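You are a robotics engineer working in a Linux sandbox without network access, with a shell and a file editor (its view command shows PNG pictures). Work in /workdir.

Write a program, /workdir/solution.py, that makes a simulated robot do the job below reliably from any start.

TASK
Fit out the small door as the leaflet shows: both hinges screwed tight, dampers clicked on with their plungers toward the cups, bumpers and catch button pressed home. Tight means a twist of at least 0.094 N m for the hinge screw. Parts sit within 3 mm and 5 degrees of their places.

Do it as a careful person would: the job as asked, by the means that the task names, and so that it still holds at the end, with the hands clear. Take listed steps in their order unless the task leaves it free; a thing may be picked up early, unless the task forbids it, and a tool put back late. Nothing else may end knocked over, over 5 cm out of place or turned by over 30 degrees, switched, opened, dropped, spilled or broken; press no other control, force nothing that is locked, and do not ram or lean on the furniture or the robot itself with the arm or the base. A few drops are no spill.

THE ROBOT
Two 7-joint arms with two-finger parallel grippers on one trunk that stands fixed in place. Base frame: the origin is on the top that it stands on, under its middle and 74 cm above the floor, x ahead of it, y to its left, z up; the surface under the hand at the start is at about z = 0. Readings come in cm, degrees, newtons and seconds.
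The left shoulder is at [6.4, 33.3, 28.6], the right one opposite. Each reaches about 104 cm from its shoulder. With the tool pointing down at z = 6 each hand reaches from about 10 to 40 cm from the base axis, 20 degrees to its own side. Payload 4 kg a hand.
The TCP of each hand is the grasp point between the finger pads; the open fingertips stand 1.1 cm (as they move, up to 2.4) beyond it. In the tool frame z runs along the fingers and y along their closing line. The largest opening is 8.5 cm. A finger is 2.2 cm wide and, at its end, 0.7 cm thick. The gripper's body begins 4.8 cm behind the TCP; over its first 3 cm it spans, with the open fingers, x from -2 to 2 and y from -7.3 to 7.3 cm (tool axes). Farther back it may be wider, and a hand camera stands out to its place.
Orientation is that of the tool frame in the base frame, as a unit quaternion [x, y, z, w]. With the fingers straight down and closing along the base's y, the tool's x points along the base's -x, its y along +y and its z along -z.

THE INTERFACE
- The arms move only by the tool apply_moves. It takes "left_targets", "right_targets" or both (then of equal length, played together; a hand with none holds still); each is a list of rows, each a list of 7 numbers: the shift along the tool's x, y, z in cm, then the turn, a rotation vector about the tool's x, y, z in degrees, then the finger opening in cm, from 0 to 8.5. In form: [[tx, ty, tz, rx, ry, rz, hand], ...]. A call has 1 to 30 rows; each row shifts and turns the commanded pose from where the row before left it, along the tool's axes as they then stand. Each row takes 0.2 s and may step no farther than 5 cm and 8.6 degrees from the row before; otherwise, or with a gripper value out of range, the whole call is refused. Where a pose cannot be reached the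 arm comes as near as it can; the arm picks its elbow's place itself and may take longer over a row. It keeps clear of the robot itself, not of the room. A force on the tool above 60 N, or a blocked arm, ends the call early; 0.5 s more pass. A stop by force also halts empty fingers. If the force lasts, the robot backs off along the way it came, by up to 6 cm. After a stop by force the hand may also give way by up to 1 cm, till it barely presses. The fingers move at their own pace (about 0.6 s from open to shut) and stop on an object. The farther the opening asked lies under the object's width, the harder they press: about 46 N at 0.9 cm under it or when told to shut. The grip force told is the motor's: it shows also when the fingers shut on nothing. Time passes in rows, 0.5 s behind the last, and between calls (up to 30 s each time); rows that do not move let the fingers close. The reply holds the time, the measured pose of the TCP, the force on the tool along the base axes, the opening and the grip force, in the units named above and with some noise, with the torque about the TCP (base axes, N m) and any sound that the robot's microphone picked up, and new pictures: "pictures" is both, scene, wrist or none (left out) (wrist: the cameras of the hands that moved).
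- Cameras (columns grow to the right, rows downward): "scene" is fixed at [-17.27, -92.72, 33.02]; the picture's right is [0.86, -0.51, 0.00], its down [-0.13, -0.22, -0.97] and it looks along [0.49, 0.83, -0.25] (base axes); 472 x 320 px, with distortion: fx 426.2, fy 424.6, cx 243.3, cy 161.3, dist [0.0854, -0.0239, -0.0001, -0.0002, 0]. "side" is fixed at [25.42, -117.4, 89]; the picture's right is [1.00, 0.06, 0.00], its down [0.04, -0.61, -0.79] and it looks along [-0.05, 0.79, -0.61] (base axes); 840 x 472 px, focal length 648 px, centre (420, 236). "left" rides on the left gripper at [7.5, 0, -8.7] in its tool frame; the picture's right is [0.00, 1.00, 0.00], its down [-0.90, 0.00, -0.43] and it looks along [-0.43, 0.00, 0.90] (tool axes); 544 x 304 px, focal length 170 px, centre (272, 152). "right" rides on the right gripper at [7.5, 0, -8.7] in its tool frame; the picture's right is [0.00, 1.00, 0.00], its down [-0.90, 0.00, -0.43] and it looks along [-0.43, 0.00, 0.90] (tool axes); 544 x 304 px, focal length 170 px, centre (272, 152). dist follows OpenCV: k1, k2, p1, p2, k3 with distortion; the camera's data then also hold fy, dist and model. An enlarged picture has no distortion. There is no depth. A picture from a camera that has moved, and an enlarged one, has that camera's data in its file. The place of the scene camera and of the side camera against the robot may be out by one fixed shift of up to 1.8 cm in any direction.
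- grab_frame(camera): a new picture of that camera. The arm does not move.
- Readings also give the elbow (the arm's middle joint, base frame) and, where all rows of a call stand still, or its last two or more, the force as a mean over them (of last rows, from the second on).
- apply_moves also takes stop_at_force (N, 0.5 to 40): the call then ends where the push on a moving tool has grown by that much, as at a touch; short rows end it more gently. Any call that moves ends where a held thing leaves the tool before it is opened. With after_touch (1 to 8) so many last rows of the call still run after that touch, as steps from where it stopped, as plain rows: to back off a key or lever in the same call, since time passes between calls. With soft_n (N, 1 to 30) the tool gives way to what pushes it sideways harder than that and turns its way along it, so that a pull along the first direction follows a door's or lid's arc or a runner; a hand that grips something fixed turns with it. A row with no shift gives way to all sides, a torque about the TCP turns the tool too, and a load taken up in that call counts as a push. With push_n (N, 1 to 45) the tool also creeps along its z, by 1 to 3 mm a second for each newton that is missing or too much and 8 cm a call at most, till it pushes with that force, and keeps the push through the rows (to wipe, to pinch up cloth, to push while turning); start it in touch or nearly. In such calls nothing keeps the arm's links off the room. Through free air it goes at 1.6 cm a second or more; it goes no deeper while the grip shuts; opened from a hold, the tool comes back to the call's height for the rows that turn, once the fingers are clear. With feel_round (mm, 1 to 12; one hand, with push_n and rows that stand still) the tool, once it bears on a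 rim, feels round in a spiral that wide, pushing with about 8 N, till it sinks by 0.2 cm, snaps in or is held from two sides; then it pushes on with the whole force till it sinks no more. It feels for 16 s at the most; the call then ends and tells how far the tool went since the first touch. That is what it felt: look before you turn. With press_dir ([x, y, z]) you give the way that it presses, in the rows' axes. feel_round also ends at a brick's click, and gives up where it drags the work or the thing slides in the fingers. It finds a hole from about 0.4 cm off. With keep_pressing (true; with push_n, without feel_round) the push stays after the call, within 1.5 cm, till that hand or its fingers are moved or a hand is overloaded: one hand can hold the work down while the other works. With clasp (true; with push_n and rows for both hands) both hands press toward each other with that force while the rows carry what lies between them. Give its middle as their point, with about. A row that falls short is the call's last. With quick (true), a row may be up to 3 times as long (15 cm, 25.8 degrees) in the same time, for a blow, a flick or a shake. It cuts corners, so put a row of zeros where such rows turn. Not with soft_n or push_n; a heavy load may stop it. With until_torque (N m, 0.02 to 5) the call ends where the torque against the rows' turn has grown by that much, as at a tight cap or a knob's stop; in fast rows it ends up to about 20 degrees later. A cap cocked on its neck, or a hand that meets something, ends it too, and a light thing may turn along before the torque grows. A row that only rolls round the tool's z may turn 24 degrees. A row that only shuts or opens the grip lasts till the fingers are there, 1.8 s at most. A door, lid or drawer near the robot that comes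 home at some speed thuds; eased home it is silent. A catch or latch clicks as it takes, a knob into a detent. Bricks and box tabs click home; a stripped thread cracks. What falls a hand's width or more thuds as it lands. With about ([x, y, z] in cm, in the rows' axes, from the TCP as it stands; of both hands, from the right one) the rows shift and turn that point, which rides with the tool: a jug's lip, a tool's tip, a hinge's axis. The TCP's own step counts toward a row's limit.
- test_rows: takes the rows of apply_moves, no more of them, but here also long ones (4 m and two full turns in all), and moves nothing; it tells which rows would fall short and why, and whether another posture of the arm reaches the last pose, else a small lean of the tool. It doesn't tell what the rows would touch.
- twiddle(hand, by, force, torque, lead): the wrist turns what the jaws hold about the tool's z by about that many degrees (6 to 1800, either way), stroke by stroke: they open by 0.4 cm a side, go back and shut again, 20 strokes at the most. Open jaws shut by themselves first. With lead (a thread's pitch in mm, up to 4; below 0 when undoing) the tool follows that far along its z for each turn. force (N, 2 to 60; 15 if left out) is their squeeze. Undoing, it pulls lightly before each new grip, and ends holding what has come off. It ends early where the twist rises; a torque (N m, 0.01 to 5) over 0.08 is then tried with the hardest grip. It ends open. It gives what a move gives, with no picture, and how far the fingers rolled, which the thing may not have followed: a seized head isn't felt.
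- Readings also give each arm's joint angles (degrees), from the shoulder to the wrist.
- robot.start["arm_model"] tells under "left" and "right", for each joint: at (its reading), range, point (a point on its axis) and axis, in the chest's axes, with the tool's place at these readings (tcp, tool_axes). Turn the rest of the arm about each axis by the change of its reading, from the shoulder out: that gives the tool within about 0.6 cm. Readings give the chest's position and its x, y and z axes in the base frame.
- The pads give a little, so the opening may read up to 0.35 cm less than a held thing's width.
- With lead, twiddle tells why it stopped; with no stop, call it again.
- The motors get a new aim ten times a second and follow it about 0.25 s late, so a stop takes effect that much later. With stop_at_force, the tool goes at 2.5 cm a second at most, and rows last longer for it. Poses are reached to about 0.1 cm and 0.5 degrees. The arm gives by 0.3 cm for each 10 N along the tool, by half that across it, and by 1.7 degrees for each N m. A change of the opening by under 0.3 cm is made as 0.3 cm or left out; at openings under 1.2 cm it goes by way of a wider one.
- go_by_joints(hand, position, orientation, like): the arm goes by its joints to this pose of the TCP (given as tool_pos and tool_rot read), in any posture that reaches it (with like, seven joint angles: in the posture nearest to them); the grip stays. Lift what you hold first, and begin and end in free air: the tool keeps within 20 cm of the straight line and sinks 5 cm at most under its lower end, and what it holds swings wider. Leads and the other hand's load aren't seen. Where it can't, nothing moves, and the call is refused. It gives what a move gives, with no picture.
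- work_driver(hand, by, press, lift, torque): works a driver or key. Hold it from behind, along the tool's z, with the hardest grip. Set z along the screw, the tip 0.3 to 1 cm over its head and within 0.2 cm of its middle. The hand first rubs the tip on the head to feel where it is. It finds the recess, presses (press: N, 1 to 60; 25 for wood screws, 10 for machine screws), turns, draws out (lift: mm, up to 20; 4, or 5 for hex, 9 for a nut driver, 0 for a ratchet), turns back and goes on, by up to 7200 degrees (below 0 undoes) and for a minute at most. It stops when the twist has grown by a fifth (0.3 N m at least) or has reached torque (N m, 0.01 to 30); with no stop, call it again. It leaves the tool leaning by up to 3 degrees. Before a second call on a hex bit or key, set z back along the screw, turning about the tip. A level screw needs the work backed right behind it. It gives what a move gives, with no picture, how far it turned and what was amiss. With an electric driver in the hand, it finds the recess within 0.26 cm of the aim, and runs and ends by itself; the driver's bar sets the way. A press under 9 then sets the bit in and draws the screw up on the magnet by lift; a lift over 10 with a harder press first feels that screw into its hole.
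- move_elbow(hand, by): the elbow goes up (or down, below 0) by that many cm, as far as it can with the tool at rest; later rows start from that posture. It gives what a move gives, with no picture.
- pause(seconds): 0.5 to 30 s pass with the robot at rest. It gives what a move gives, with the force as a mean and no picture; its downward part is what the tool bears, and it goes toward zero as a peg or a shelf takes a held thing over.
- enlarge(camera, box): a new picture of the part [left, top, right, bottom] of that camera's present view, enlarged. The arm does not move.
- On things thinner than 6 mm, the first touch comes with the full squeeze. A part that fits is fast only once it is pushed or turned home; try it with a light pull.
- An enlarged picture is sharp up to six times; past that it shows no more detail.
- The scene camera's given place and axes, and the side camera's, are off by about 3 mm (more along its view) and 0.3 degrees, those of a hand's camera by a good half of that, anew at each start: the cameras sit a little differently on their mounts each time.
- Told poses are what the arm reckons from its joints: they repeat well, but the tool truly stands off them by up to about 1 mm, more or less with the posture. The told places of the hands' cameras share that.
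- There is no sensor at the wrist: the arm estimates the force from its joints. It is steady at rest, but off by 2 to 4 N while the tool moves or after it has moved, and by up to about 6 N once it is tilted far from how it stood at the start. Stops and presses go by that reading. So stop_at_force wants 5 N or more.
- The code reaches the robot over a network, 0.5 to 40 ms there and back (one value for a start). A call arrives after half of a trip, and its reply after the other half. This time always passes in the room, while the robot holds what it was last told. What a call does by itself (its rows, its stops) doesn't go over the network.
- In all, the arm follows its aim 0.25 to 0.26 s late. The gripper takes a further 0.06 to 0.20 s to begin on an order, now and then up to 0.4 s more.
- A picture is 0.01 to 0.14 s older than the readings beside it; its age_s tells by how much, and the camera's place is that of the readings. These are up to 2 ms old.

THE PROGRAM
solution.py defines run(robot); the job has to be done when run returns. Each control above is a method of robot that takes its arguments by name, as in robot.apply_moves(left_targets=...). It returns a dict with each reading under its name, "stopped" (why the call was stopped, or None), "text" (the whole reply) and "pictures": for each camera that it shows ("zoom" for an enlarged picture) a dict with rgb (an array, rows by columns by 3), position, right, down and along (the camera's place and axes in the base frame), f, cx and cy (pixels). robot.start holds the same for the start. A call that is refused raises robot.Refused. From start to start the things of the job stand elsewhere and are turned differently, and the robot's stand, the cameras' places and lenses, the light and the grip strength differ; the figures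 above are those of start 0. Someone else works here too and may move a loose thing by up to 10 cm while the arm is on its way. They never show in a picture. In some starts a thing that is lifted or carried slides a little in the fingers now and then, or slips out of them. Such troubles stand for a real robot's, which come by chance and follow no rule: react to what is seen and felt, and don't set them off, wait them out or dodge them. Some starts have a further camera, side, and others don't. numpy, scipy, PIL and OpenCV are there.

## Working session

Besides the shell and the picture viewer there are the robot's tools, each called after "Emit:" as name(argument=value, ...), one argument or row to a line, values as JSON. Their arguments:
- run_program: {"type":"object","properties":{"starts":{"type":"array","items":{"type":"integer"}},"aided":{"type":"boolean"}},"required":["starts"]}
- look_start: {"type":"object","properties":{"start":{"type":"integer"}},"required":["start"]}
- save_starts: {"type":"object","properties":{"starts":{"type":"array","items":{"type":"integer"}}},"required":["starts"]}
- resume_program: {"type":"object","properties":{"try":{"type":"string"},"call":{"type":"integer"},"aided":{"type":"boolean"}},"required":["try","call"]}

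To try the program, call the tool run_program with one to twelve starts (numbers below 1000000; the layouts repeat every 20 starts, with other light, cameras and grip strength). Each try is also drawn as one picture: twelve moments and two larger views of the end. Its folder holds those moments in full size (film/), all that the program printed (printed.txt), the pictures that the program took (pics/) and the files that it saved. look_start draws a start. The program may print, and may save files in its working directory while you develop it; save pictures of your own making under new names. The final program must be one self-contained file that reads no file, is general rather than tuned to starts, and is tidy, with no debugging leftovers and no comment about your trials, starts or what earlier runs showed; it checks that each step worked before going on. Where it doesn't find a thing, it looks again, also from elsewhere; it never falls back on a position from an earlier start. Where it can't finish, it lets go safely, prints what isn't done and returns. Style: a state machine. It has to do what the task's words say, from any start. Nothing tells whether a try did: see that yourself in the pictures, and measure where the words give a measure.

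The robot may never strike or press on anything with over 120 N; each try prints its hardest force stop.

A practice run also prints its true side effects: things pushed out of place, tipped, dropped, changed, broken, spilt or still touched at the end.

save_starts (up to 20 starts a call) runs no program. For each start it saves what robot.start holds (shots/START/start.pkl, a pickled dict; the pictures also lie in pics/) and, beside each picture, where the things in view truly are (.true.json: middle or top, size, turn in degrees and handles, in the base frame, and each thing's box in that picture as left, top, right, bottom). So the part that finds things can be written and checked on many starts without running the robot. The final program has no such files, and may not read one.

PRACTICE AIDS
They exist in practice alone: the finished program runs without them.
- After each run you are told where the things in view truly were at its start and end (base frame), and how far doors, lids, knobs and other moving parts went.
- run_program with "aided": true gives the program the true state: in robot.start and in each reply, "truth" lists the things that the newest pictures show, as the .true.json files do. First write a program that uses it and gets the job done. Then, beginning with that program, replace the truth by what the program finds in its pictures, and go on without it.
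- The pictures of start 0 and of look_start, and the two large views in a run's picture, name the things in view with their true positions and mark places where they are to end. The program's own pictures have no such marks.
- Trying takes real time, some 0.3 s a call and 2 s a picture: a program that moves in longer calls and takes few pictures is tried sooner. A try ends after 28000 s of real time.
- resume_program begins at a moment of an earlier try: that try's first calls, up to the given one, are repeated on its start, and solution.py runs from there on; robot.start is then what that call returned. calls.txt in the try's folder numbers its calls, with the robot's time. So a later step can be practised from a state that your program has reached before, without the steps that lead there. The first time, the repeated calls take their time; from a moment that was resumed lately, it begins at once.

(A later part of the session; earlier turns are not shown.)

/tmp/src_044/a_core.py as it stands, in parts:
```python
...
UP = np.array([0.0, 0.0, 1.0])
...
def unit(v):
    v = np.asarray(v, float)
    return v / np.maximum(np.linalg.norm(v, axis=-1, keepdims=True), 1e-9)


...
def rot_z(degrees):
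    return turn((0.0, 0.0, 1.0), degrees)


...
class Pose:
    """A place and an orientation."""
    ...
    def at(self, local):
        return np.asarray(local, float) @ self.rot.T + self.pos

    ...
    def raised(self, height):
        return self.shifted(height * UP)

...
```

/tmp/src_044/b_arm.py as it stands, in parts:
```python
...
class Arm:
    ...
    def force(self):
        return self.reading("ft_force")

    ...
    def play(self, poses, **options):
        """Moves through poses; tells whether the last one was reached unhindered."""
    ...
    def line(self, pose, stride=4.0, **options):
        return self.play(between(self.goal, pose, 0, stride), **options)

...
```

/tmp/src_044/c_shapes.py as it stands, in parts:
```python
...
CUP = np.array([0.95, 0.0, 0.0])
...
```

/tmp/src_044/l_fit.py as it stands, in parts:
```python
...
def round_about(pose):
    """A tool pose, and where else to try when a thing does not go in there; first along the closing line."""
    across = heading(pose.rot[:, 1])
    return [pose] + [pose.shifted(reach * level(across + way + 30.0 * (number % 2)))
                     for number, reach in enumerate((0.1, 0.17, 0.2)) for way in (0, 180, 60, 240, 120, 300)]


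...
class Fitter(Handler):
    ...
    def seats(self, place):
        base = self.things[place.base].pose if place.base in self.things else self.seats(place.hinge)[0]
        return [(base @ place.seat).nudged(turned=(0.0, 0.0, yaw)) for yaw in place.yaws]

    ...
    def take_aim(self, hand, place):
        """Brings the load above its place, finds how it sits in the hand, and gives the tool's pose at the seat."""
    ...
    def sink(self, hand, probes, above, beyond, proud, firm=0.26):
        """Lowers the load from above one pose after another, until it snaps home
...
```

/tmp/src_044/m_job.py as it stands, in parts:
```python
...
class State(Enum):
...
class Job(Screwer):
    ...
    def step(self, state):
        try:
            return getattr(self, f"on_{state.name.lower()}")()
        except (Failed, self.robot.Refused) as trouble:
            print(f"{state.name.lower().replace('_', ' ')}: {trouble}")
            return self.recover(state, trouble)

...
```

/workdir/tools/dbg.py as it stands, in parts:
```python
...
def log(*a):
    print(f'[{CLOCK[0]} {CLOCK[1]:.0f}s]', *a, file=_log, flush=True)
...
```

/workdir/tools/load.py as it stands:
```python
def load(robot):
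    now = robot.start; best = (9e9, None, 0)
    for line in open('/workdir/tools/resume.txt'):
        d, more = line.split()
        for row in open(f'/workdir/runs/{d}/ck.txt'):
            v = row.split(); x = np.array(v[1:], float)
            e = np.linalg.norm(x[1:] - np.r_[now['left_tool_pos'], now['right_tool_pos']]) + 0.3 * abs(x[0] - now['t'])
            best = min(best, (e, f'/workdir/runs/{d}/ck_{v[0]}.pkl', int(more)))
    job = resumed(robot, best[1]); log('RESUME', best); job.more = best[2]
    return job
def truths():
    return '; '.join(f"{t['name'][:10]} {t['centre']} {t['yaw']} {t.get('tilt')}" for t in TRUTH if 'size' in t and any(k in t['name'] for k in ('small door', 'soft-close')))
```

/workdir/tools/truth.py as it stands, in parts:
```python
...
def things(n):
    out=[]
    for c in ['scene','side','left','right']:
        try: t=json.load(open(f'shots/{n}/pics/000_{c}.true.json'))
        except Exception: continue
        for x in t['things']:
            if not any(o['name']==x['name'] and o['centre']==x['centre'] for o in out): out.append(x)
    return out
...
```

```bash
cd /workdir && cat src/h_pegs.py; cat /tmp/c2.py; sed -n '/def fit_screw/,/def fit_damper/p' /tmp/src_038/l_fit.py
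```

```text
# ----------------------------------------------------------------------------- finding the loose things

def surroundings(image, scale):
    """The median of an image over a few cm."""
    shrink = max(1.0, scale / 5.0)
    small = cv2.resize(image, None, fx=1 / shrink, fy=1 / shrink, interpolation=cv2.INTER_AREA)
    return cv2.resize(ndimage.median_filter(small, 15), image.shape[::-1])


def on_smooth(view, scale, light):
    """Evidence of something black or with fine detail, on a smooth and light face."""
    detail = blur(np.abs(light - blur(light, max(1.5, 0.035 * scale))), 0.02 * scale) * view.unhidden
    rough = cv2.erode(cv2.morphologyEx(detail, cv2.MORPH_CLOSE, disc(0.14 * scale)), disc(0.045 * scale))
    return np.maximum(ramp(rough - 1.3 * surroundings(detail, 1.6 * scale), 0.002, 0.015),
                      ramp(light - surroundings(light, scale), -0.5, -0.9))


def black(view, point):
    """Evidence of black plastic near a point."""
    scale = view.scale(point)
    light = blur(view.tones[..., 0], 0.025 * scale)
    near = view.cover([ring(*point[:2], point[2] + 1.0, 3.5, 16)[0]]) & view.unhidden
    darkest, ground = np.percentile(light[near] if near.any() else light, (8, 60))
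    return np.minimum(ramp(light, ground - 0.2 * (ground - darkest), darkest + 0.45 * (ground - darkest)), ramp(blur(view.tones[..., 1], 0.05 * scale), 0.6, 0.3))


def unlike_ground(view, scale, grounds, known):
    """Evidence of a small part on the table or on one of the grounds (boards and door)."""
    light, warm, _ = cv2.split(np.where(view.unhidden[..., None], view.tones, np.median(view.tones[view.unhidden], axis=0)))
    filled = cv2.morphologyEx(warm, cv2.MORPH_CLOSE, disc(0.1 * scale))
    if scale > 25.0:
        evidence = ramp(blur(warm, 0.02 * scale) / np.clip(surroundings(warm, scale), 0.3, 0.9), 0.92, 0.6)
    else:
        evidence = ramp(filled / np.clip(surroundings(filled, scale), 0.38, 0.7), 0.72, 0.35)
    for ground in grounds:
        top = ground.pose.at(ground.solid.corners[1::2])
        face = cv2.erode(np.uint8(view.cover([top])), disc(0.2 * scale)) > 0
        evidence[view.cover(ground.blocks, (0.35 if ground.solid is DOOR else 0.2) * scale)] = 0.0
        if face.any() and ground.solid is DOOR:
            evidence[face] = on_smooth(view, scale, light)[face]
            evidence[view.cover([ground.pose.at(ring(*cup, 2.2, 16)[0]) for cup in CUPS])] = 0.0
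        elif face.any():
            evidence[face] = ramp(filled / np.median(filled[face]), 0.62, 0.3)[face]
    evidence[view.cover([block for body in known for block in body.blocks], 0.15 * scale)] = 0.0
    brass = yellow(view, scale) * ~view.cover([block for body in known if body.solid is LEAFLET_ZONE for block in body.blocks])
    return np.where(brass > 0.0, np.maximum(evidence, brass), evidence) * view.unhidden


def ground_at(point, grounds):
    """The height of the surface under a point."""
    for ground in grounds:
        if np.all(np.abs(ground.pose.local(point)[:2]) < ground.solid.corners[:, :2].max(0)):
            return float(ground.pose.pos[2])
    return 0.0


def blobs(view, evidence, scale, grounds):
    """The points on the table or the grounds where something may be, each with its area."""
    count, _, stats, centres = cv2.connectedComponentsWithStats(np.uint8(blur(evidence, 0.08 * scale) > 0.3))
    found = []
    for area, centre in zip(stats[1:, cv2.CC_STAT_AREA], centres[1:]):
        for height in sorted({0.0} | {ground.pose.pos[2] for ground in grounds}, reverse=True):
            point = view.on_plane(centre, height + 0.5)
            if ground_at(point, grounds) == height:
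                found.append((np.r_[point[:2], height], area / view.scale(point) ** 2))
                break
    return [(point, area) for point, area in found if 0.2 < area < 80.0]


def sight_of(view, point, room, but=None):
    """A view made ready for fitting a thing that rests at a point."""
    known = room.fittings + [thing for thing in room.loose if thing is not but]
    evidence = unlike_ground(view, view.scale(point), room.grounds, known)
    return Sight(view, evidence, known + [body for body in room.grounds if body.pose.pos[2] > point[2] + 0.1])


def identify_large(views, point, room):
    """The hinge or damper that some close views show at a point, or None."""
    sights, scale = [sight_of(view, point, room) for view in views], views[0].scale(point)
    smooth = blur(sights[0].layers[..., 2], 0.04 * scale)
    if point[2] == DOOR_TOP:
        smooth = cv2.morphologyEx(smooth, cv2.MORPH_CLOSE, disc(0.8 * scale))
    grounds = {ground_at(near, room.grounds) for near in point + ring(0.0, 0.0, 0.0, 2.5, 8)[0]}
    for kind in (Hinge, Damper):
        readings, own = [], [kind.sight(sight, point) for sight in sights]
        for rest in [rest for ground in grounds for rest in kind.rests(ground)]:
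            plan = Plan(views[0], rest.pos[2], point, kind.reach, 0.1)
            poses = all_round(np.r_[point[:2], rest.pos[2]], 6, 360, rest.rot)
            found = match(plan, plan.lay(smooth) * plan.seen, kind.shape, poses, 0.4)
            for area, pose in found[:1] + [entry for entry in found if abs(wrap(entry[1].yaw - found[0][1].yaw)) > 150][:1]:
                if area > kind.least_area:
                    thing = kind(pose, room)
                    thing.fit(own, (0.8, 0.8, 0.4 * kind.askew, 12.0, 8.0 * kind.askew, 8.0 * kind.askew))
                    readings.append((thing.fit(own, (0.3, 0.3, 0.3 * kind.askew, 4.0, 6.0 * kind.askew, 6.0 * kind.askew)), thing))
        score, thing = max(readings, key=lambda reading: reading[0], default=(0.0, None))
        if score > kind.likeness and np.linalg.norm((thing.middle - point)[:2]) < 0.5 * kind.reach:
            return kind(thing.pose, room)
    return None


def identify_small(views, point, room, sought):
    """The small part that some close views show at a point, or None. In doubt it is of a kind that is sought."""
    sights = [sight_of(view, point, room) for view in views]
    plan = Plan(views[0], point[2] + 0.5, point, 2.4, 0.06)
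    laid = plan.lay(blur(sights[0].layers[..., 2], 0.02 * views[0].scale(point)))
    laid[~plan.cover([ring(*plan.point(40, 40), 2.1, 24)[0]]) & (laid > 0.0)] = 0.0
    brass = [yellow(view, view.scale(point)) > 0.0 for view in views]
    readings = []
    for peg in PEGS:
        for tilt in peg.rests + ((0.0,) if point[2] > 0.0 else ()):
            in_board = not tilt and point[2] == BOARD_TOP
            poses = [peg.lying(point, tilt, yaw) for yaw in range(0, 360, 12 if tilt % 180 else 360)]
            solid, poses = (peg.cap, [Pose(point + peg.stands * UP)]) if in_board else (peg.solid, poses)
            found = match(plan, laid, solid, poses, 0.12)
            for _, pose in found[:1] + [entry for entry in found if abs(wrap(entry[1].yaw - found[0][1].yaw)) > 70][:1]:
                part = Part(peg, pose, tilt, point[2])
                edges = [part.fit(sights[0], 0.3, 16.0)]
                twins = [part] + [Part(peg, part.pose, tilt, point[2]) for _ in sights[1:]]
                edges += [twin.fit(sight, 0.25, 5.0) for twin, sight in zip(twins[1:], sights[1:])]
                masks = [view.cover(twin.blocks) & view.unhidden for view, twin in zip(views, twins)]
                areas = [sight.layers[mask, 2].sum() / sight.view.scale(point) ** 2 for sight, mask in zip(sights, masks)]
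                gold = max(is_brass[mask].sum() / (mask.sum() + 1.0) for is_brass, mask in zip(brass, masks))
                if (gold > 0.3) == (peg is BUTTON):
                    readings.append((np.mean(edges) + 0.25 * in_board, np.mean(areas), part))
    largest = max([0.7] + [area for _, area, _ in readings])
    scores = [edges + 0.5 * area / largest for edges, area, _ in readings]
    favours = [0.12 * (part.name in sought) for _, _, part in readings]
    best = readings[np.argmax(np.add(scores, favours))] if scores and max(scores) > 0.6 else None
    return best[2] if best and best[1] > 0.1 else None


def fit_offered(thing, guess, views, holder):
    """The pose of a thing that the other hand holds out, and how well it fits the views."""
    def place(x):
        return guess @ Pose(x[:3], from_vector(x[3:]))

    sights = [Sight(view, None, [holder]) for view in views]
    pose, _ = fit(thing.whole, place, (0.5, 0.5, 0.5, 8.0, 8.0, 0.1 if isinstance(thing, Part) else 3.0), sights, 0.02)
    return pose, clarity(thing.whole, pose, sights)


def fit_standing(peg, pose, view):
    """Where a view shows a part standing upright near a pose, and how well."""
    sights = [Sight(view)]
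    pose, _ = fit(peg.cap, slide(pose), (0.3, 0.3, 0.1), sights)
    return pose, clarity(peg.cap, pose, sights)
import glob,re
for f in sorted(glob.glob('/workdir/runs/0[34][0-9]_*/log.txt')):
    if f.split('/')[3][:3] < '044': continue
    L=open(f).read().split('\n'); cur=None; out=[]
    for i,l in enumerate(L):
        if 'STATE' in l:
            if cur: out.append(cur)
            cur=[l.split('STATE')[1].split()[2]+':'] if 'FIT screw' in l else None
        if cur is not None and '= held' in l:
            cur.append('turn'+l.split('turn')[1].split('score')[0].replace(' ','_')[:0])
        if cur is not None and 'feel' in l and '= tug' in L[i+1]:
            steps=re.findall(r'\((-?\d+),(-?\d+),(-?\d+);(-?\d+)\)',l)
            j=i-1
            while 'feel' not in L[j]: j-=1
            prev=re.findall(r'\((-?\d+),(-?\d+),(-?\d+);(-?\d+)\)',L[j])
            r=L[j].split('->')[1].split('|')[0].strip()
            ok='True' in L[i+1]
            s=steps[-2] if ok else steps[-1]
            p=(prev[-1] if r=='None' else prev[-2]) if prev else ('','','','')
            cur.append(f"{'T' if ok else 'f'}[{r[:5] if r!='None' else ''} {p[2]};{p[3]}>{s[2]};{s[3]}]" if ok or sum(c[0]=='f' for c in cur)<4 else 'f')
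    print(f.split('/')[3][:13], ' | '.join(''.join(c for c in o if c!='turn') for o in out))
    def fit_screw(self, hand, place):
        """Sets a screw through the flange into the hole below, till its thread holds it against a tug.
        Where the hinge has turned in its cup, the stem draws it square."""
        pose = self.sink(hand, self.take_aim(hand, place), 0.75, 0.2, 0.13)
        squaring = (self.seats(place.hinge)[0] @ place.seat).pos - self.seats(place)[0].pos
        for probe in round_about(pose.shifted(squaring)):
            if hand.tug():
                self.let_go(hand)
                return self.note(place, SCREW.solid)
            self.sink(hand, pose, 0.6, 0.2, 0.13)
            hand.line(Pose(np.r_[probe.pos[:2], hand.goal.pos[2]], probe.rot), 0.1)
            hand.feel(probe, 0.2, step=0.1)
            pose = probe
        raise Failed("the screw does not take hold")

    def fit_damper(self, hand, place):
```

```bash
cd /workdir && cat src/a_core.py | sed -n 1,149p; grep -n "FLANGE\|CUP\b\|^SCREW\|^BUMPER\|^BUTTON" src/c_shapes.py src/e_door.py | head -30; cat tools/resume.txt
```

```text
"""Fits out the small door: hinges, screws, dampers, bumpers and catch button.

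Lengths are in cm, angles in degrees and forces in N, all in the base frame unless said otherwise.
"""
import heapq
from collections import Counter
from copy import copy
from enum import Enum, auto
from functools import cached_property, lru_cache
from itertools import chain, groupby, islice, product

import cv2
import numpy as np
from scipy import ndimage
from scipy.optimize import least_squares
from scipy.spatial import ConvexHull
from scipy.spatial.transform import Rotation

# ----------------------------------------------------------------------------- geometry

UP = np.array([0.0, 0.0, 1.0])
DOWN = np.diag([-1.0, 1.0, -1.0])      # fingers straight down, closing along y


def unit(v):
    v = np.asarray(v, float)
    return v / np.maximum(np.linalg.norm(v, axis=-1, keepdims=True), 1e-9)


def turn(axis, degrees):
    """The matrix of a turn about a unit axis."""
    x, y, z = axis
    k = np.array([[0.0, -z, y], [z, 0.0, -x], [-y, x, 0.0]])
    a = np.radians(degrees)
    return np.eye(3) + np.sin(a) * k + (1.0 - np.cos(a)) * (k @ k)


def rot_x(degrees):
    return turn((1.0, 0.0, 0.0), degrees)


def rot_y(degrees):
    return turn((0.0, 1.0, 0.0), degrees)


def rot_z(degrees):
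    return turn((0.0, 0.0, 1.0), degrees)


def from_vector(v):
    return turn(unit(v), np.linalg.norm(v))


def to_vector(rot):
    return np.degrees(cv2.Rodrigues(np.ascontiguousarray(rot))[0].ravel())


def swing(a, b):
    """The rotation vector of the shortest turn that takes direction a to b."""
    c = np.array([a[1] * b[2] - a[2] * b[1], a[2] * b[0] - a[0] * b[2], a[0] * b[1] - a[1] * b[0]])
    return unit(c) * np.degrees(np.arctan2(np.linalg.norm(c), np.dot(a, b)))


def wrap(degrees):
    return (degrees + 180.0) % 360.0 - 180.0


def heading(v):
    return float(np.degrees(np.arctan2(v[1], v[0])))


def level(degrees):
    """The level unit vector with this heading."""
    return rot_z(degrees)[:, 0]


def aim(yaw, pitch=0.0):
    """A tool orientation: the camera looks toward yaw, the fingers lean that way by pitch."""
    return rot_z(yaw) @ rot_y(-pitch) @ DOWN


class Pose:
    """A place and an orientation."""

    def __init__(self, pos, rot=np.eye(3)):
        self.pos, self.rot = np.array(pos, float), np.array(rot, float)

    def __matmul__(self, other):
        return Pose(self.at(other.pos), self.rot @ other.rot)

    def inverse(self):
        return Pose(-self.rot.T @ self.pos, self.rot.T)

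    def at(self, local):
        return np.asarray(local, float) @ self.rot.T + self.pos

    def local(self, points):
        return (np.asarray(points, float) - self.pos) @ self.rot

    def shifted(self, shift):
        return Pose(self.pos + shift, self.rot)

    def raised(self, height):
        return self.shifted(height * UP)

    def backed(self, distance):
        return self.shifted(-distance * self.rot[:, 2])

    def nudged(self, shift=(0.0, 0.0, 0.0), turned=(0.0, 0.0, 0.0)):
        """Shifted, and turned about its own origin, in the base's axes."""
        return Pose(self.pos + shift, from_vector(turned) @ self.rot)

    @property
    def yaw(self):
        return heading(self.rot[:, 0])


def lean_and_yaw(rot):
    """A tool orientation as a lean (a rotation vector) and the yaw that it would have upright."""
    lean = swing(-UP, rot[:, 2])
    return lean, heading(-(from_vector(-lean) @ rot)[:, 0])


def between(a, b, extra_turns=0, stride=4.0, twist=7.5):
    """Tool poses from a (left out) to b: place, lean and yaw each change evenly."""
    (lean_a, yaw_a), (lean_b, yaw_b) = lean_and_yaw(a.rot), lean_and_yaw(b.rot)
    yaw = wrap(yaw_b - yaw_a) + 360.0 * extra_turns
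    angle = np.hypot(yaw, np.linalg.norm(lean_b - lean_a)) + 0.3 * np.linalg.norm(lean_b - lean_a)
    angle += abs(yaw) * 0.1 * min(1.0, np.linalg.norm(lean_b - lean_a) / 30.0)
    count = int(np.ceil(max(np.linalg.norm(b.pos - a.pos) / stride, angle / twist, 1e-6)))
    return [Pose(a.pos + s * (b.pos - a.pos),
                 from_vector(lean_a + s * (lean_b - lean_a)) @ aim(yaw_a + s * yaw))
            for s in np.arange(1, count + 1) / count]


class Failed(Exception):
    """A step did not work."""


class Stuck(Failed):
    """An arm finds no way from where it is."""


class Lost(Failed):
    """A thing is gone from where it was, near some place."""

    def __init__(self, thing, near, how):
        super().__init__(f"the {thing.name} {how}")
        self.thing, self.near = thing, near
src/c_shapes.py:116:SCREW_HOLES = np.array([[-10.9, -8.1, 0.0], [-6.1, -8.1, 0.0], [6.1, -8.1, 0.0], [10.9, -8.1, 0.0]])
src/c_shapes.py:117:BUMPER_HOLES = np.array([[-12.5, 9.3, 0.0], [12.5, 9.3, 0.0]])
src/c_shapes.py:118:BUTTON_HOLE = np.array([0.0, 9.3, 0.0])
src/c_shapes.py:125:SCREW_BOARD = Solid([(span(5.5), span(8.5), (-BOARD_TOP, 0.0))], step=0.5)
src/c_shapes.py:142:FLANGE = 0.25
src/c_shapes.py:143:FLANGE_HOLES = np.array([[0.0, -2.4, 0.0], [0.0, 2.4, 0.0]])
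src/c_shapes.py:144:CUP = np.array([0.95, 0.0, 0.0])
src/c_shapes.py:148:               (span(0.91), (1.55, 3.11), (-FLANGE, 0.0)), (span(0.91), (-3.11, -1.55), (-FLANGE, 0.0))],
src/c_shapes.py:149:              [(0.95, 0.0, -FLANGE, 1.85, 0.0, 1.85), (0.95, 0.0, -1.38, 1.72, -FLANGE, 1.72)],
src/c_shapes.py:182:SCREW = Peg("screw", 0.45, 0.3, (0.12, 0.37), 1.3, (80.0, 180.0), 0.67, [0.28])
src/c_shapes.py:183:BUMPER = Peg("bumper", 0.6, 0.56, (0.14, 0.48), 0.9, (90.0, 67.0, 180.0), 0.48)
src/c_shapes.py:184:BUTTON = Peg("catch button", 0.9, 0.5, (0.1, 0.8), 0.9, (52.0, 90.0, 180.0), 0.45)
043_start1013 1
044_start1015 1
```

```bash
cd /workdir && cat src/h_things.py; sed -n 1,150p src/i_room.py
```

```text
# ----------------------------------------------------------------------------- the things to be handled

FIT, PASS, MOVE = range(3)      # a grasp serves to fit a thing, to pass it to the other hand, or only to move it

PITCHES = (0, -10, 10, -20, 20, -30, 30, -40, 40, -50, 50)
OFFSETS = (0.0, -0.45, 0.45, -0.85, 0.85)


class Grasp:
    """A way to hold a thing: the tool's pose in the thing's frame and the width between the pads.
    A point of the thing lies between the pads, x off their middle and depth behind their tips."""

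    def __init__(self, rot, point, x, depth, width, slack):
        self.tool = Pose(point - rot @ [x, 0.0, fingertip(width) - depth], rot)
        self.point, self.width, self.opening = np.array(point, float), width, round(width + slack, 2)
        self.use, self.cost, self.failures = FIT, 0.6 * abs(x), 0

    @property
    def tips(self):
        return self.tool.at(corners(span(PAD), (0.0,), (fingertip(self.width),)))

    def serving(self, use, cost=0.0):
        self.use, self.cost = use, self.cost + cost
        return self


class Loose(Body):
    """A thing that rests on a ground of some height. The hand looks at it from its standoff
    before it takes it, knows it where it fits with its likeness, and frees it by its lift.
    Its play tells how far it may shift and turn between the pads."""

    standoff, likeness, lift = 3.0, 0.45, 2.5

    def __init__(self, name, solid, pose, ground):
        super().__init__(solid, pose)
        self.name, self.whole, self.ground = name, solid, ground

    @property
    def middle(self):
        return self.pose.at(self.solid.middles[0])

    def awkward_grasps(self):
        return ()

    def to_put_down(self):
        """A copy of it in the posture in which it is to be put down."""
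        return copy(self)


def from_above(edge):
    """The tool's axes in a thing's frame for a grasp from its top, with the pads' edges along a direction."""
    edge = unit(np.r_[edge[:2], 0.0])
    return np.column_stack([edge, np.cross(-UP, edge), -UP])


class Large(Loose):
    """A hinge or a damper, which may lie askew. It is sought within its reach, where its least area shows.
    Each of its handles is a point, the axis along which the fingers close on it, and the width there."""

    def __init__(self, pose, room):
        super().__init__(type(self).__name__.lower(), self.shape, pose, 0.0)
        self.ground = ground_at(self.middle, room.grounds)

    @classmethod
    def lying(cls, ground, *rots):
        return [Pose((ground - (cls.shape.corners @ rot[2]).min()) * UP, rot) for rot in rots]

    @staticmethod
    def sight(sight, point):
        return sight

    def fit(self, sights, spread):
        """Moves it to where some pictures show it, and tells how clearly they do."""
        guess, middle = self.pose, self.solid.corners.mean(0)

        def place(x):
            rot = rot_z(x[3]) @ guess.rot @ rot_y(x[4]) @ rot_x(x[5])
            return Pose(guess.at(middle) + x[:3] - rot @ middle, rot)

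        self.pose, _ = fit(self.solid, place, spread, sights, 0.01)
        return clarity(self.solid, self.pose, sights)

    def refit(self, view, room):
        point = np.r_[self.middle[:2], self.ground]
        return self.fit([self.sight(sight_of(view, point, room, self), point)], (0.5, 0.5, 0.1, 4.0, 1.0, 1.0))

    def awkward_grasps(self):
        """Shallow grasps by any handle, with the fingers hardly opened, for a thing in a tight corner."""
        for (point, axis, width), side in product(self.handles, (-1, 1)):
            across = side * self.pose.rot[:, axis]
            tilt = self.pose.rot.T @ from_vector(swing(level(heading(across)), across))
            for pitch, roll, depth, slack in product(PITCHES[:9], (0, -12, 12), (-0.1, 0.3), (0.6, 1.2)):
                if abs(across[2]) < 0.7:
                    rot = tilt @ aim(heading(across) - 90.0, pitch) @ rot_x(roll)
                    cost = 3.0 + 0.1 * (abs(roll) + width) - depth - slack
                    yield Grasp(rot, point, 0.0, depth, width, slack).serving(MOVE, cost)


class Hinge(Large):
    shape, reach, least_area, likeness, askew = HINGE, 9.0, 5.0, 0.25, 1.0
    play = 0.7, 0.1, 0.01, 1.0, 8.0, 1.0
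    handles = [((along, 0.0, 0.87), 1, 1.5) for along in (3.0, 4.2, 5.4, 6.8)] + [((0.0, 0.0, -0.6), 1, 6.22)]

    @classmethod
    def rests(cls, ground):
        sunk = [Pose((ground + 0.2) * UP, rot_y(3.0))] * (ground > 0.0)
        return cls.lying(ground, rot_y(-4.0), rot_y(16.0)) + sunk

    def grasps(self):
        for yaw, pitch, along, x in product((0, 180), PITCHES[:9], (3.6, 4.6), (0.0, 0.5)):
            yield Grasp(aim(yaw, pitch), (along, 0.0, 0.95), x * np.sign(pitch), 0.6, 1.5, 1.8).serving(FIT, along - 3.6)


class Damper(Large):
    shape, reach, least_area, likeness, askew = DAMPER, 5.0, 1.0, 0.25, 0.1
    play = 0.6, 0.1, 0.01, 1.0, 8.0, 1.0
    handles = [((along, 0.0, -0.6), 1, 2.2) for along in (-1.4, 0.0, 1.4)]
    handles += [((0.6, 0.0, -0.6), 0, 4.4), ((0.0, 0.0, -1.0), 2, 2.0), ((2.9, 0.0, -0.6), 1, 1.32), ((2.9, 0.0, -0.6), 2, 0.74)]

    @staticmethod
    def sight(sight, point):
        return Sight(sight.view, black(sight.view, point), sight.hiders)

    @classmethod
    def rests(cls, ground):
        on_rail = [Pose((RAIL_TOP + 1.3) * UP)] * (ground == BOARD_TOP)
        return cls.lying(ground, *(rot_x(roll) for roll in (0, 90, 180, 270))) + on_rail

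    def grasps(self):
        """The grasps across its sides and, where it has fallen over, across its ends."""
        for yaw, pitch in product((0, 180), PITCHES[:9]):
            yield Grasp(aim(yaw, pitch), (0.0, 0.0, -0.5), 0.01 * pitch, 0.45, 2.2, 1.2)
        for yaw, roll in product((90, -90), range(90, 271, 15)):
            yield Grasp(rot_x(roll) @ aim(yaw), (0.6, 0.0, -0.6), 0.0, 0.4, 4.4, 1.2).serving(PASS)

    def offered(self, edge):
        return Grasp(from_above(edge), (0.0, 0.0, -0.5), 0.0, 0.45, 2.2, 1.2)


class Driver(Loose):
    """The electric screwdriver. It is held so that its bar does not hide the bit from the camera."""

    standoff, lift = 4.0, 9.5

    def __init__(self, pose):
        super().__init__("screwdriver", DRIVER_ZONE, pose, 0.0)
        self.whole = DRIVER_IN_HAND

    def grasps(self):
        for yaw in (90.0, -90.0):
            yield Grasp(aim(yaw), (0.0, 0.0, -2.3), 0.0, fingertip(4.2), 4.2, 2.0)

    def refit(self, view, room):
        self.pose, score = fit_driver(view, self.pose)
        return score


class Part(Loose):
    """A screw, bumper or button, tilted so far from upright. Of one that stands in a hole, only the cap shows."""

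    standoff, lift = 0.0, 2.0
    play = 0.5, 0.08, 0.01, 7.0, 10.0, 0.1

    def __init__(self, peg, pose, tilt, ground):
        in_hole = not tilt and pose.pos[2] - ground < peg.tip - 0.2
        super().__init__(peg.name, peg.cap if in_hole else peg.solid, pose, ground)
        self.peg, self.whole, self.tilt = peg, peg.solid, tilt

    def fit(self, sight, reach, angle):
        """Moves it to where a picture shows it, and tells how well it fits there."""
        self.pose, score = fit(self.solid, slide(self.pose), (reach, reach, angle if self.tilt % 180 else 0.1), [sight])
        return score

    def refit(self, view, room):
        sight = sight_of(view, np.r_[self.pose.pos[:2], self.ground], room, self)
        share = sight.share(self.solid, self.pose)
        return HIDDEN + (self.fit(sight, 0.45, 12.0) - HIDDEN) / share if share > 0.2 else self.likeness

    def grasps(self):
        """The grasps across its head or its stem."""
        peg, inward, lies = self.peg, self.pose.rot.T, self.tilt % 180
        along = heading(self.pose.rot[:, 2]) if lies else self.pose.yaw
        for yaw, pitch, x in product(range(0, 360, 180 if lies else 20), PITCHES + (-60,), OFFSETS):
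            rot = inward @ aim(along + yaw, pitch)
            head = Grasp(rot, (0.0, 0.0, 0.0), x, 0.36 if lies and peg is BUTTON else 0.25, 2.0 * peg.radius, 0.9)
            upright = rot[2, 2] < -0.7 and head.tips[:, 2].min() + peg.tip > 0.7
            stem_hidden = 0.07 * max(0.0, -pitch)
            yield head.serving(FIT, 2.0 * (1.0 + rot[2, 2]) + stem_hidden) if upright else head.serving(MOVE)
            stem = Grasp(rot, (0.0, 0.0, 0.28 - peg.tip), x, 0.28, STEM, 1.0)
            if self.tilt == 180.0 and stem.tips[:, 2].max() < -peg.head / 2 - 0.22:
                yield stem.serving(PASS, 0.06 * max(0.0, 30.0 - abs(pitch)))
        if 75.0 < self.tilt < 100.0:
            point = np.array([0.0, 0.0, 0.3 - peg.tip])
            depth = min(0.4, self.pose.at(point)[2] - self.ground - 0.03)
            for yaw, side in ((0.0, -1.0), (180.0, 1.0)):
                x = side * (PAD - (0.42 if peg is SCREW else 0.3))
                yield Grasp(inward @ aim(along + yaw), point, x, depth, STEM, 1.0).serving(PASS, -0.5 * side)

    def awkward_grasps(self):
        """Grasps from any side, on whatever comes between the pads, for a part in a tight corner."""
        points = self.pose.at(self.solid.points)
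        middle = self.pose.pos if self.tilt % 180 == 0 else points.mean(0)
        for yaw, pitch, roll in product(range(0, 360, 15), PITCHES + (-5, 5, -15, 15), (0, -8, 8)):
            rot = aim(yaw, pitch) @ rot_x(roll)
            local = (points - middle) @ rot
            reach = np.ptp(local[:, 1]) / 2 + 0.4 + PAD_THICKNESS
            for x in OFFSETS + (-1.15, 1.15):
                lowest = middle[2] - x * rot[2, 0] - PAD * abs(rot[2, 0]) - reach * abs(rot[2, 1])
                depth = (self.ground + 0.06 - lowest) / rot[2, 2]
                inside = np.minimum(PAD - np.abs(local[:, 0] + x), depth - local[:, 2])
                held, near = local[inside > 0.17], local[inside > -0.1]
                if len(held) > 8 and np.ptp(held[:, 1]) > max(0.45, np.ptp(near[:, 1]) - 0.2):
                    ends = [held[side * held[:, 1] > (side * held[:, 1]).max() - 0.05].mean(0) for side in (-1, 1)]
                    skew = np.linalg.norm(swing(ends[1] - ends[0], (0.0, 1.0, 0.0)))
                    point, width = middle + rot[:, 1] * (ends[0][1] + ends[1][1]) / 2, np.ptp(held[:, 1])
                    grasp = Grasp(self.pose.rot.T @ rot, self.pose.local(point), x, depth, width, 0.7 + -width % 0.25)
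                    yield grasp.serving(MOVE, 2.0 + 0.1 * abs(roll) + 0.1 * skew)

    def to_put_down(self):
        """A bumper that rests on its tip is laid level, so that its stem can be taken."""
        if self.peg is BUMPER and 0.0 < self.tilt < 90.0:
            return Part(BUMPER, self.pose @ Pose(np.zeros(3), rot_y(self.tilt - 90.0)), 90.0, self.ground)
        return copy(self)

    def offered(self, edge):
        return Grasp(from_above(edge), (0.0, 0.0, 0.0), 0.0, self.peg.tip - 0.9, 2.0 * self.peg.radius, 0.8)


# ----------------------------------------------------------------------------- keeping clear

TABLE = Solid([(span(150.0), span(150.0), (-10.0, 0.0))], step=100.0)
UNKNOWN = Solid([((12.0, 80.0), span(80.0), (0.0, 27.0))], step=100.0)
COLUMN = Solid([(span(4.8), span(2.0), (0.0, 33.0)), (span(2.0), span(4.8), (0.0, 33.0))], step=100.0)
POLE = Solid([(span(4.5), span(4.5), (0.0, 90.0)), (span(6.6), span(6.6), (0.0, 6.0))], step=100.0)
DRIVER_ZONE = Solid([(span(2.15), span(2.15), (-13.4, 0.0)), (span(3.8), span(0.5), (-12.3, -11.3)),
                     (span(1.0), span(1.0), (-15.6, -13.4))], step=100.0)
HAND_DRIVER_ZONE = Solid([(span(1.8), span(1.8), (-12.6, 0.2))], step=100.0)
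DRIVER_IN_HAND = Solid([(span(2.1), span(2.1), (-13.4, 0.0)), (span(4.3), span(0.6), (-12.5, -11.0)),
                        (span(0.9), span(0.9), (-17.0, -13.4)), (span(0.3), span(0.3), (-DRIVER_LENGTH, -17.0))], step=100.0)
WRIST = Solid([(span(a * radius), span(b * radius), zs) for radius, zs in ((4.1, (-10.5, -7.0)), (4.6, (-35.0, -10.5)))
               for a, b in ((1.0, 0.41), (0.41, 1.0), (0.74, 0.74))]
              + [((3.8, 10.4), span(2.2), (-12.5, -8.1)), ((4.6, 7.5), span(4.6), (-21.0, -14.0))], step=100.0)
TOUCHING = -0.12          # the room to spare where a pad just touches something


def boxes_of(bodies):
    """The middles, axes and half sizes of the boxes round the blocks of some bodies."""
    return (np.vstack([body.pose.at(body.solid.middles) for body in bodies]),
            np.vstack([[body.pose.rot] * len(body.solid.middles) for body in bodies]),
            np.vstack([body.solid.halves for body in bodies]))


def limbs(starts, ends, radius):
    """Boxes round the links of an arm."""
    along = unit(ends - starts)
    side = unit(np.cross(along, (0.01, 0.0, 1.0)))
    halves = np.full(starts.shape, radius)
    halves[:, 0] += np.linalg.norm(ends - starts, axis=1) / 2
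    return (starts + ends) / 2, np.stack([along, side, np.cross(along, side)], axis=2), halves


def gaps(ours, theirs, enough):
    """For each of our boxes, the gap to the nearest of theirs, exact only where it is less than enough."""
    offset = theirs[0][None] - ours[0][:, None]
    outside = np.abs(np.einsum("nmi,mij->nmj", offset, theirs[1])) - theirs[2]
    near, other = np.nonzero(outside.max(2) - np.linalg.norm(ours[2], axis=1)[:, None] < enough)
    a, b = ours[1][near].transpose(0, 2, 1), theirs[1][other].transpose(0, 2, 1)
    axes = np.concatenate([a, b, unit(np.cross(a[:, :, None], b[:, None] + 1e-4).reshape(-1, 9, 3))], axis=1)
    apart = (np.abs(axes @ offset[near, other, :, None]) - np.abs(axes @ ours[1][near]) @ ours[2][near, :, None]
             - np.abs(axes @ theirs[1][other]) @ theirs[2][other, :, None])
    least = np.full(len(ours[0]), float(enough))
    np.minimum.at(least, near, apart.max(axis=(1, 2), initial=-np.inf))
    return least


class Room:
    """What is known of the things on the table."""

    def __init__(self, shoulders):
        self.fixed = [Body(TABLE, Pose(np.zeros(3))), Body(POLE, Pose(np.zeros(3)))]
        self.fixed += [Body(COLUMN, Pose(np.r_[at[:2], 0.0], rot_z(yaw))) for at in shoulders for yaw in (0, 45)]
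        self.things = {}
        self.loose = []

    def named(self, *beginnings):
        return [body for name, body in self.things.items() if name.startswith(beginnings)]

    @property
    def grounds(self):
        return self.named("door", "screw board", "hinge board")

    @property
    def fittings(self):
        """All but the grounds and the loose things."""
        return self.fixed[1:] + [body for body in self.things.values() if body not in self.grounds]

    def forget(self, thing):
        self.loose[:] = [other for other in self.loose if other is not thing]
        for name in [name for name, other in self.things.items() if other is thing]:
            del self.things[name]

    def bodies(self, but=()):
        return [body for body in self.fixed + list(self.things.values()) + self.loose if body not in but]

    def up_to(self, height):
        """The table and the grounds that are no higher than some height."""
        return [body for body in self.fixed[:1] + self.grounds if body.pose.pos[2] < height + 0.1]


def hover(pose):
    """Where the tool waits, and looks, before it comes down to a pose."""
    return pose.backed(2.0).raised(1.3)


class Hand(Arm):
    """An arm that plans its ways round the things in the room, and uses its camera."""

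    def __init__(self, robot, name):
        super().__init__(robot, name)
        self.eye = Eye(self)
        self.room = self.other = self.held = self.grasp = None
        self.trail = []       # the poses that it last came by
        self.side = np.sign(self.kin.shoulder[1])
        self.home = Pose([26.0, 56.0 * self.side, 33.0], aim(180.0 + 45.0 * self.side))
        self.hub = Pose([32.0, 14.0 * self.side, 36.0], aim(180.0))

    @property
    def load(self):
        """What the hand holds, in the tool frame."""
        return self.held and Body(self.held.whole, self.grasp.tool.inverse())

    def check_load(self):
        if self.held and self.gap < max(0.2, self.grasp.width - 0.8):
            thing, self.held, self.grasp = self.held, None, None
            raise Lost(thing, self.pose.pos, "slipped out of the fingers")

    def outline(self, poses, gap, load):
        """The boxes round the hand, its load and its forearm at some poses, and the gap each should keep."""
        pos, rot = np.array([pose.pos for pose in poses]), np.array([pose.rot for pose in poses])
        own = [Body(fingers(round(gap, 1)), Pose(np.zeros(3))), Body(WRIST, Pose(np.zeros(3)))]
        middles, axes, halves = boxes_of(own + ([load] if load else []))
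        _, wrist, elbow = self.kin.posture(poses)
        hand = (pos[:, None] + middles @ rot.transpose(0, 2, 1), rot[:, None] @ axes, np.tile(halves, (len(pos), 1, 1)))
        boxes = [np.concatenate([part, limb[:, None]], axis=1) for part, limb in zip(hand, limbs(wrist, elbow, 4.6))]
        margins = np.r_[0.02 + 0.035 * np.abs(2.4 - middles[:, 2]), 1.5]
        return [part.reshape(-1, *part.shape[2:]) for part in boxes], margins

    def spare(self, poses, gap=None, load=None, but=(), alone=False):
        """How much room the hand has to spare at each of some poses, up to 2 cm; if alone,
        once the other hand is parked."""
        other = self.other
        elbow = other.kin.posture([other.home])[2] if alone else other.reading("elbow")[None]
        things = [boxes_of(self.room.bodies(but)), limbs(other.kin.shoulder[None], elbow, 5.0),
                  other.outline([other.home if alone else other.goal], other.gap, other.load)[0]]
        boxes, margins = self.outline(poses, self.opening if gap is None else gap, load)
        least = gaps(boxes, [np.concatenate(column) for column in zip(*things)], 4.0)
        return np.minimum((least.reshape(len(poses), -1) - margins).min(1), 2.0)

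    def access(self, poses, gap, ground, but=()):
        """The room to spare beside the hand as it comes down to each of some poses over a ground
        of some height; -1 where it can't."""
        spare = np.full(len(poses), -1.0)
        fine = np.nonzero(self.kin.reaches(poses) & self.kin.reaches([hover(pose) for pose in poses]))[0]
        if len(fine):
            fine = fine[self.spare([poses[k].raised(0.2) for k in fine], gap, None, but, True) > TOUCHING]
        if len(fine):
            path = [step for k in fine for step in (poses[k], poses[k].raised(1.0), hover(poses[k]))]
            spare[fine] = self.spare(path, gap, None, [*but, *self.room.up_to(ground)], True).reshape(-1, 3).min(1)
        return spare

    def allowed(self, poses):
        """Whether the robot would let the hand take some poses; near an arm's foot it is asked."""
        for pose in poses:
            if any(np.linalg.norm((pose.pos - column.pose.pos)[:2]) < 13.0 for column in self.room.fixed[2:]):
                verdict = self.rehearse([pose])
                if "robot's body" in verdict and "no clear posture" in verdict:
```

```bash
cd /workdir && cat > tools/e21.py <<'EOF'
def run(robot):
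    job = load(robot)
    state = State.CHOOSE
    while state is not State.FIT: state = job.step(state)
    hand, place = job.holder, job.place
    def pull(tag, n=6):
        out = []
        base = hand.pose.pos[2]
        for k in range(n):
            hand.play([hand.goal.raised(0.1)]); out.append(f'{100*(hand.pose.pos[2]-base):.0f}/{100*(hand.goal.pos[2]-base):.0f};{hand.force[2]:.0f}')
        log('X pull', tag, ' '.join(out))
        return hand.goal.pos[2] - hand.pose.pos[2] > 0.11
    def show(pose, t, r):
        d = hand.pose.pos - pose.pos; f = hand.force
        return f'({100*d@t:.0f},{100*d@r:.0f},{100*d[2]:.0f};{f@t:.0f},{f@r:.0f},{f[2]:.0f})'
    def twist(angle):
        screw = hand.goal @ hand.load.pose
        hand.play([Pose(screw.pos, rot_z(a) @ screw.rot) @ hand.grasp.tool for a in np.linspace(0, angle, 9)[1:]])
    for k, angle in enumerate([-20, 0, -20, -20, 0, -20, 0, -20, -20, 0]):
        try:
            aim_ = job.take_aim(hand, place); log('X', k, angle, truths())
            hinge = job.things[place.base].pose
            r = unit((hinge.at(CUP) - job.seats(place)[0].pos) * (1, 1, 0)); t = np.cross(UP, r)
            squaring = (job.seats(place.hinge)[0] @ place.seat).pos - job.seats(place)[0].pos
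            pose = job.sink(hand, round_about(aim_), 0.75, 0.15, 0.13)
            log('X in', show(aim_, t, r), 'squaring', squaring @ t, squaring @ r)
            if angle: twist(angle); log('X twisted', show(aim_, t, r))
            z = hand.goal.pos[2]
            held = pull('first')
            if held:
                hand.line(hand.goal.raised(z - hand.goal.pos[2]), 0.1); log('X back', show(aim_, t, r))
                twist(45); log('X untwisted', show(aim_, t, r))
                held = pull('second')
                if held:
                    hand.line(hand.goal.raised(z - hand.goal.pos[2]), 0.1); twist(45); pull('third')
            hand.line(hand.goal.raised(1.5), 0.3)
        except Failed as e:
            log('X failed', e); break
    log('X end', truths())
EOF
tools/mk tools/load.py tools/e21.py
```

```text
(no output)
```

Emit:
resume_program(
  try="043_start1013",
  call=307,
  aided=true,
)

```text
start 1013: the program ran to its end; ended at 990 s after 788 calls; force stops 0; side effects: dr screw1 is still touched; picture: runs/046_start1013/film.png
truly, at the start (base frame, cm): small door middle [32.6, 5.6, 1.0], turned -93.0 degrees; soft-close hinge middle [31.2, 36.0, 2.4], turned -89.0 degrees; soft-close hinge middle [31.3, 27.6, 2.4], turned -89.0 degrees; clip-on damper middle [21.1, 35.9, 3.7], turned -89.0 degrees; clip-on damper middle [21.3, 27.5, 3.7], turned -89.0 degrees; hinge screw middle [18.5, -16.5, 2.3], turned -90.0 degrees; hinge screw middle [18.5, -20.5, 2.3], turned -90.0 degrees; hinge screw middle [18.6, -36.1, 0.3], turned -110.0 degrees; hinge screw middle [13.1, -27.9, 0.3], turned -48.0 degrees; push-in bumper middle [23.8, -17.5, 2.3], turned -90.0 degrees; push-in bumper middle [23.8, -22.5,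 2.3], turned -90.0 degrees; catch button middle [15.8, -13.1, 0.6], turned -45.0 degrees; electric cross screwdriver middle [37.0, -22.0, 15.9], turned -99.0 degrees; way bar (green end pushed in: it drives in; red: o middle [36.6, -21.9, 10.8], slid to 0.5 (shut -0.5, open 0.5); cross screwdriver middle [35.8, -30.4, 10.1], turned -99.0 degrees; electric cross screwdriver shaft middle [37.1, -21.9, 5.5], turned to 0.0 degrees (shut 0.0, open 360.0)
truly, at the end (base frame, cm): small door middle [32.5, 5.2, 1.0], turned -92.0 degrees; soft-close hinge middle [21.2, 14.1, 2.1], turned -92.0 degrees; soft-close hinge middle [20.5, -2.8, 2.1], turned -93.0 degrees; clip-on damper middle [21.2, 35.9, 3.7], turned -89.0 degrees; clip-on damper middle [21.3, 27.5, 3.7], turned -89.0 degrees; hinge screw middle [24.8, 16.4, 4.8], turned -167.0 degrees; hinge screw middle [18.5, -20.5, 2.3], turned -90.0 degrees; hinge screw middle [18.6, -36.1, 0.3], turned -110.0 degrees; hinge screw middle [13.1, -27.9, 0.3], turned -48.0 degrees; push-in bumper middle [23.8, -17.5, 2.3], turned -90.0 degrees; push-in bumper middle [23.8, -22.5, 2.3], turned -90.0 degrees; catch button middle [15.8, -13.1, 0.6], turned -45.0 degrees; hinge board middle [27.6, 31.7, 1.7], turned -89.0 degrees; door leaflet middle [56.6, 7.6, 13.3], turned -90.0 degrees; cross screwdriver middle [35.8, -30.4, 10.1], turned -99.0 degrees; electric cross screwdriver middle [37.0, -22.0, 15.9], turned -99.0 degrees
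truly, parts that move: way bar (green end pushed in: it drives in; red: o slides from -5 (shut) to 5 (open) mm: 5 at the start, 5 to 5 on the way, 5 at the end; electric cross screwdriver shaft turns from 0 (shut) to 360 (open) degrees: 0 at the start, 0 to 0 on the way, 0 at the end
```

```bash
cd /workdir && grep "X " runs/046_start1013/log.txt | cut -c1-220
```

```text
[348 416s] X 0 -20 small door [32.6, 5.6, 1.0] -93.0 0; soft-close [21.4, 14.7, 2.1] -93.0 3; soft-close [20.5, -2.3, 2.1] -93.0 3
[356 422s] X in (-0,-2,-9;-3,-4,2) squaring -0.02429786227616237 -0.05230787924092188
[357 424s] X twisted (6,3,-9;-1,-1,1)
[363 428s] X pull first 0/4;1 10/14;1 20/24;1 32/34;2 45/44;2 58/54;2
[409 462s] X 1 0 small door [32.4, 5.5, 1.0] -92.0 0; soft-close [21.2, 14.5, 2.1] -94.0 4; soft-close [20.4, -2.6, 2.1] -92.0 3
[448 492s] X in (-3,-12,-5;-4,-4,2) squaring -0.012953292623853228 -0.052388113439169555
[454 496s] X pull first -1/-0;1 0/10;-0 1/20;-6 16/30;-6 28/40;-5 30/50;-5
[455 498s] X back (3,-10,-8;-3,-3,2)
[456 500s] X untwisted (13,-12,-10;-4,0,4)
[462 504s] X pull second 0/5;0 22/15;3 30/25;2 43/35;1 54/45;0 62/55;1
[488 524s] X 2 -20 small door [32.5, 5.4, 1.0] -92.0 0; soft-close [21.2, 14.5, 2.1] -94.0 4; soft-close [20.5, -2.6, 2.1] -92.0 3
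[529 554s] X in (9,-11,-3;-2,-4,6) squaring -0.004337597686212752 -0.05241639676393821
[530 556s] X twisted (-4,-12,-5;-0,-4,5)
[536 561s] X pull first 0/-0;1 9/10;0 22/20;0 30/30;2 39/40;3 50/50;2
[563 580s] X 3 -20 small door [32.5, 5.4, 1.0] -92.0 0; soft-close [21.2, 14.5, 2.1] -94.0 4; soft-close [20.5, -2.6, 2.1] -92.0 3
[620 623s] X in (-2,-8,-12;-4,-1,2) squaring -0.031189506044040274 -0.052235275111402066
[621 625s] X twisted (-13,-15,-13;-1,-5,2)
[627 629s] X pull first 0/8;-2 4/18;-5 12/28;-5 18/38;-5 34/48;-6 38/58;-5
[628 631s] X back (-16,-17,-12;-2,-1,0)
[629 633s] X untwisted (10,-13,-10;-3,-2,4)
[635 638s] X pull second 8/5;2 20/15;0 29/25;0 41/35;1 50/45;1 61/55;1
[661 656s] X 4 0 small door [32.4, 5.5, 1.0] -92.0 0; soft-close [21.2, 14.5, 2.1] -93.0 4; soft-close [20.4, -2.4, 2.1] -93.0 3
[719 699s] X in (-0,-7,-11;-1,-3,2) squaring 0.01734209853073602 -0.0523628698947375
[725 704s] X pull first 0/6;2 18/16;1 28/26;1 36/36;0 48/46;1 56/56;1
[771 738s] X 5 -20 small door [32.4, 5.6, 1.0] -93.0 0; soft-close [21.2, 14.6, 2.1] -92.0 4; soft-close [20.4, -2.3, 2.1] -93.0 3
[810 768s] X in (2,-9,-6;-4,-5,6) squaring 0.013681137332644092 -0.052384432836673114
[811 770s] X twisted (8,-11,-6;-3,-2,5)
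[817 774s] X pull first 0/1;2 0/11;-2 2/21;-5 17/31;-5 21/41;-5 35/51;-6
[818 776s] X back (6,-5,-5;-5,-1,4)
[819 778s] X untwisted (-5,-4,-7;-5,-2,5)
[825 782s] X pull second 1/2;2 8/12;1 16/22;-0 29/32;1 41/42;-0 50/52;1
[850 802s] X 6 0 small door [32.4, 5.5, 1.0] -93.0 0; soft-close [21.2, 14.7, 2.1] -96.0 4; soft-close [20.4, -2.4, 2.1] -93.0 3
[890 832s] X in (2,-10,-5;-4,-5,6) squaring -0.1439455474386311 -0.048483189193691004
[896 836s] X pull first 0/-0;3 0/10;-0 14/20;2 25/30;2 37/40;2 44/50;2
[921 854s] X 7 -20 small door [32.5, 5.4, 1.0] -93.0 0; soft-close [21.2, 14.5, 2.1] -95.0 4; soft-close [20.5, -2.6, 2.1] -93.0 3
[936 865s] X in (-8,-11,-5;-1,-4,5) squaring -0.132600059332026 -0.04907968835326533
[937 867s] X twisted (0,-3,-8;-0,-6,4)
[943 872s] X pull first 0/3;4 0/13;0 3/23;-3 19/33;-4 33/43;-4 37/53;-4
[944 873s] X back (-2,-1,-8;-3,-2,1)
[945 876s] X untwisted (-9,-10,-8;-5,-2,5)
[951 880s] X pull second 0/3;2 8/13;0 24/23;2 38/33;1 46/43;2 57/53;1
[976 897s] X 8 -20 small door [32.5, 5.3, 1.0] -93.0 0; soft-close [21.2, 14.5, 2.1] -96.0 4; soft-close [20.5, -2.6, 2.1] -93.0 3
[1008 921s] X in (-14,4,-13;-1,-5,3) squaring -0.13455105767685688 -0.048980604984997025
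[1009 924s] X twisted (-11,5,-14;-2,-2,2)
[1015 928s] X pull first 0/9;-1 2/19;-4 18/29;-5 24/39;-4 40/49;-5 45/59;-5
[1016 930s] X back (-12,4,-11;-3,-3,3)
[1017 932s] X untwisted (-14,-4,-11;-1,-3,4)
[1023 936s] X pull second 12/6;3 21/16;2 32/26;1 41/36;1 50/46;2 63/56;2
[1049 954s] X 9 0 small door [32.5, 5.2, 1.0] -92.0 0; soft-close [21.2, 14.2, 2.1] -92.0 4; soft-close [20.5, -2.8, 2.1] -93.0 3
[1088 984s] X in (2,-7,-8;-3,-4,4) squaring 0.019708578285106623 -0.05234621533168164
[1094 988s] X pull first 0/3;3 10/13;2 22/23;1 31/33;1 39/43;2 52/53;-0
[1095 990s] X end small door [32.5, 5.2, 1.0] -92.0 0; soft-close [21.2, 14.1, 2.1] -92.0 4; soft-close [20.5, -2.8, 2.1] -93.0 3
```

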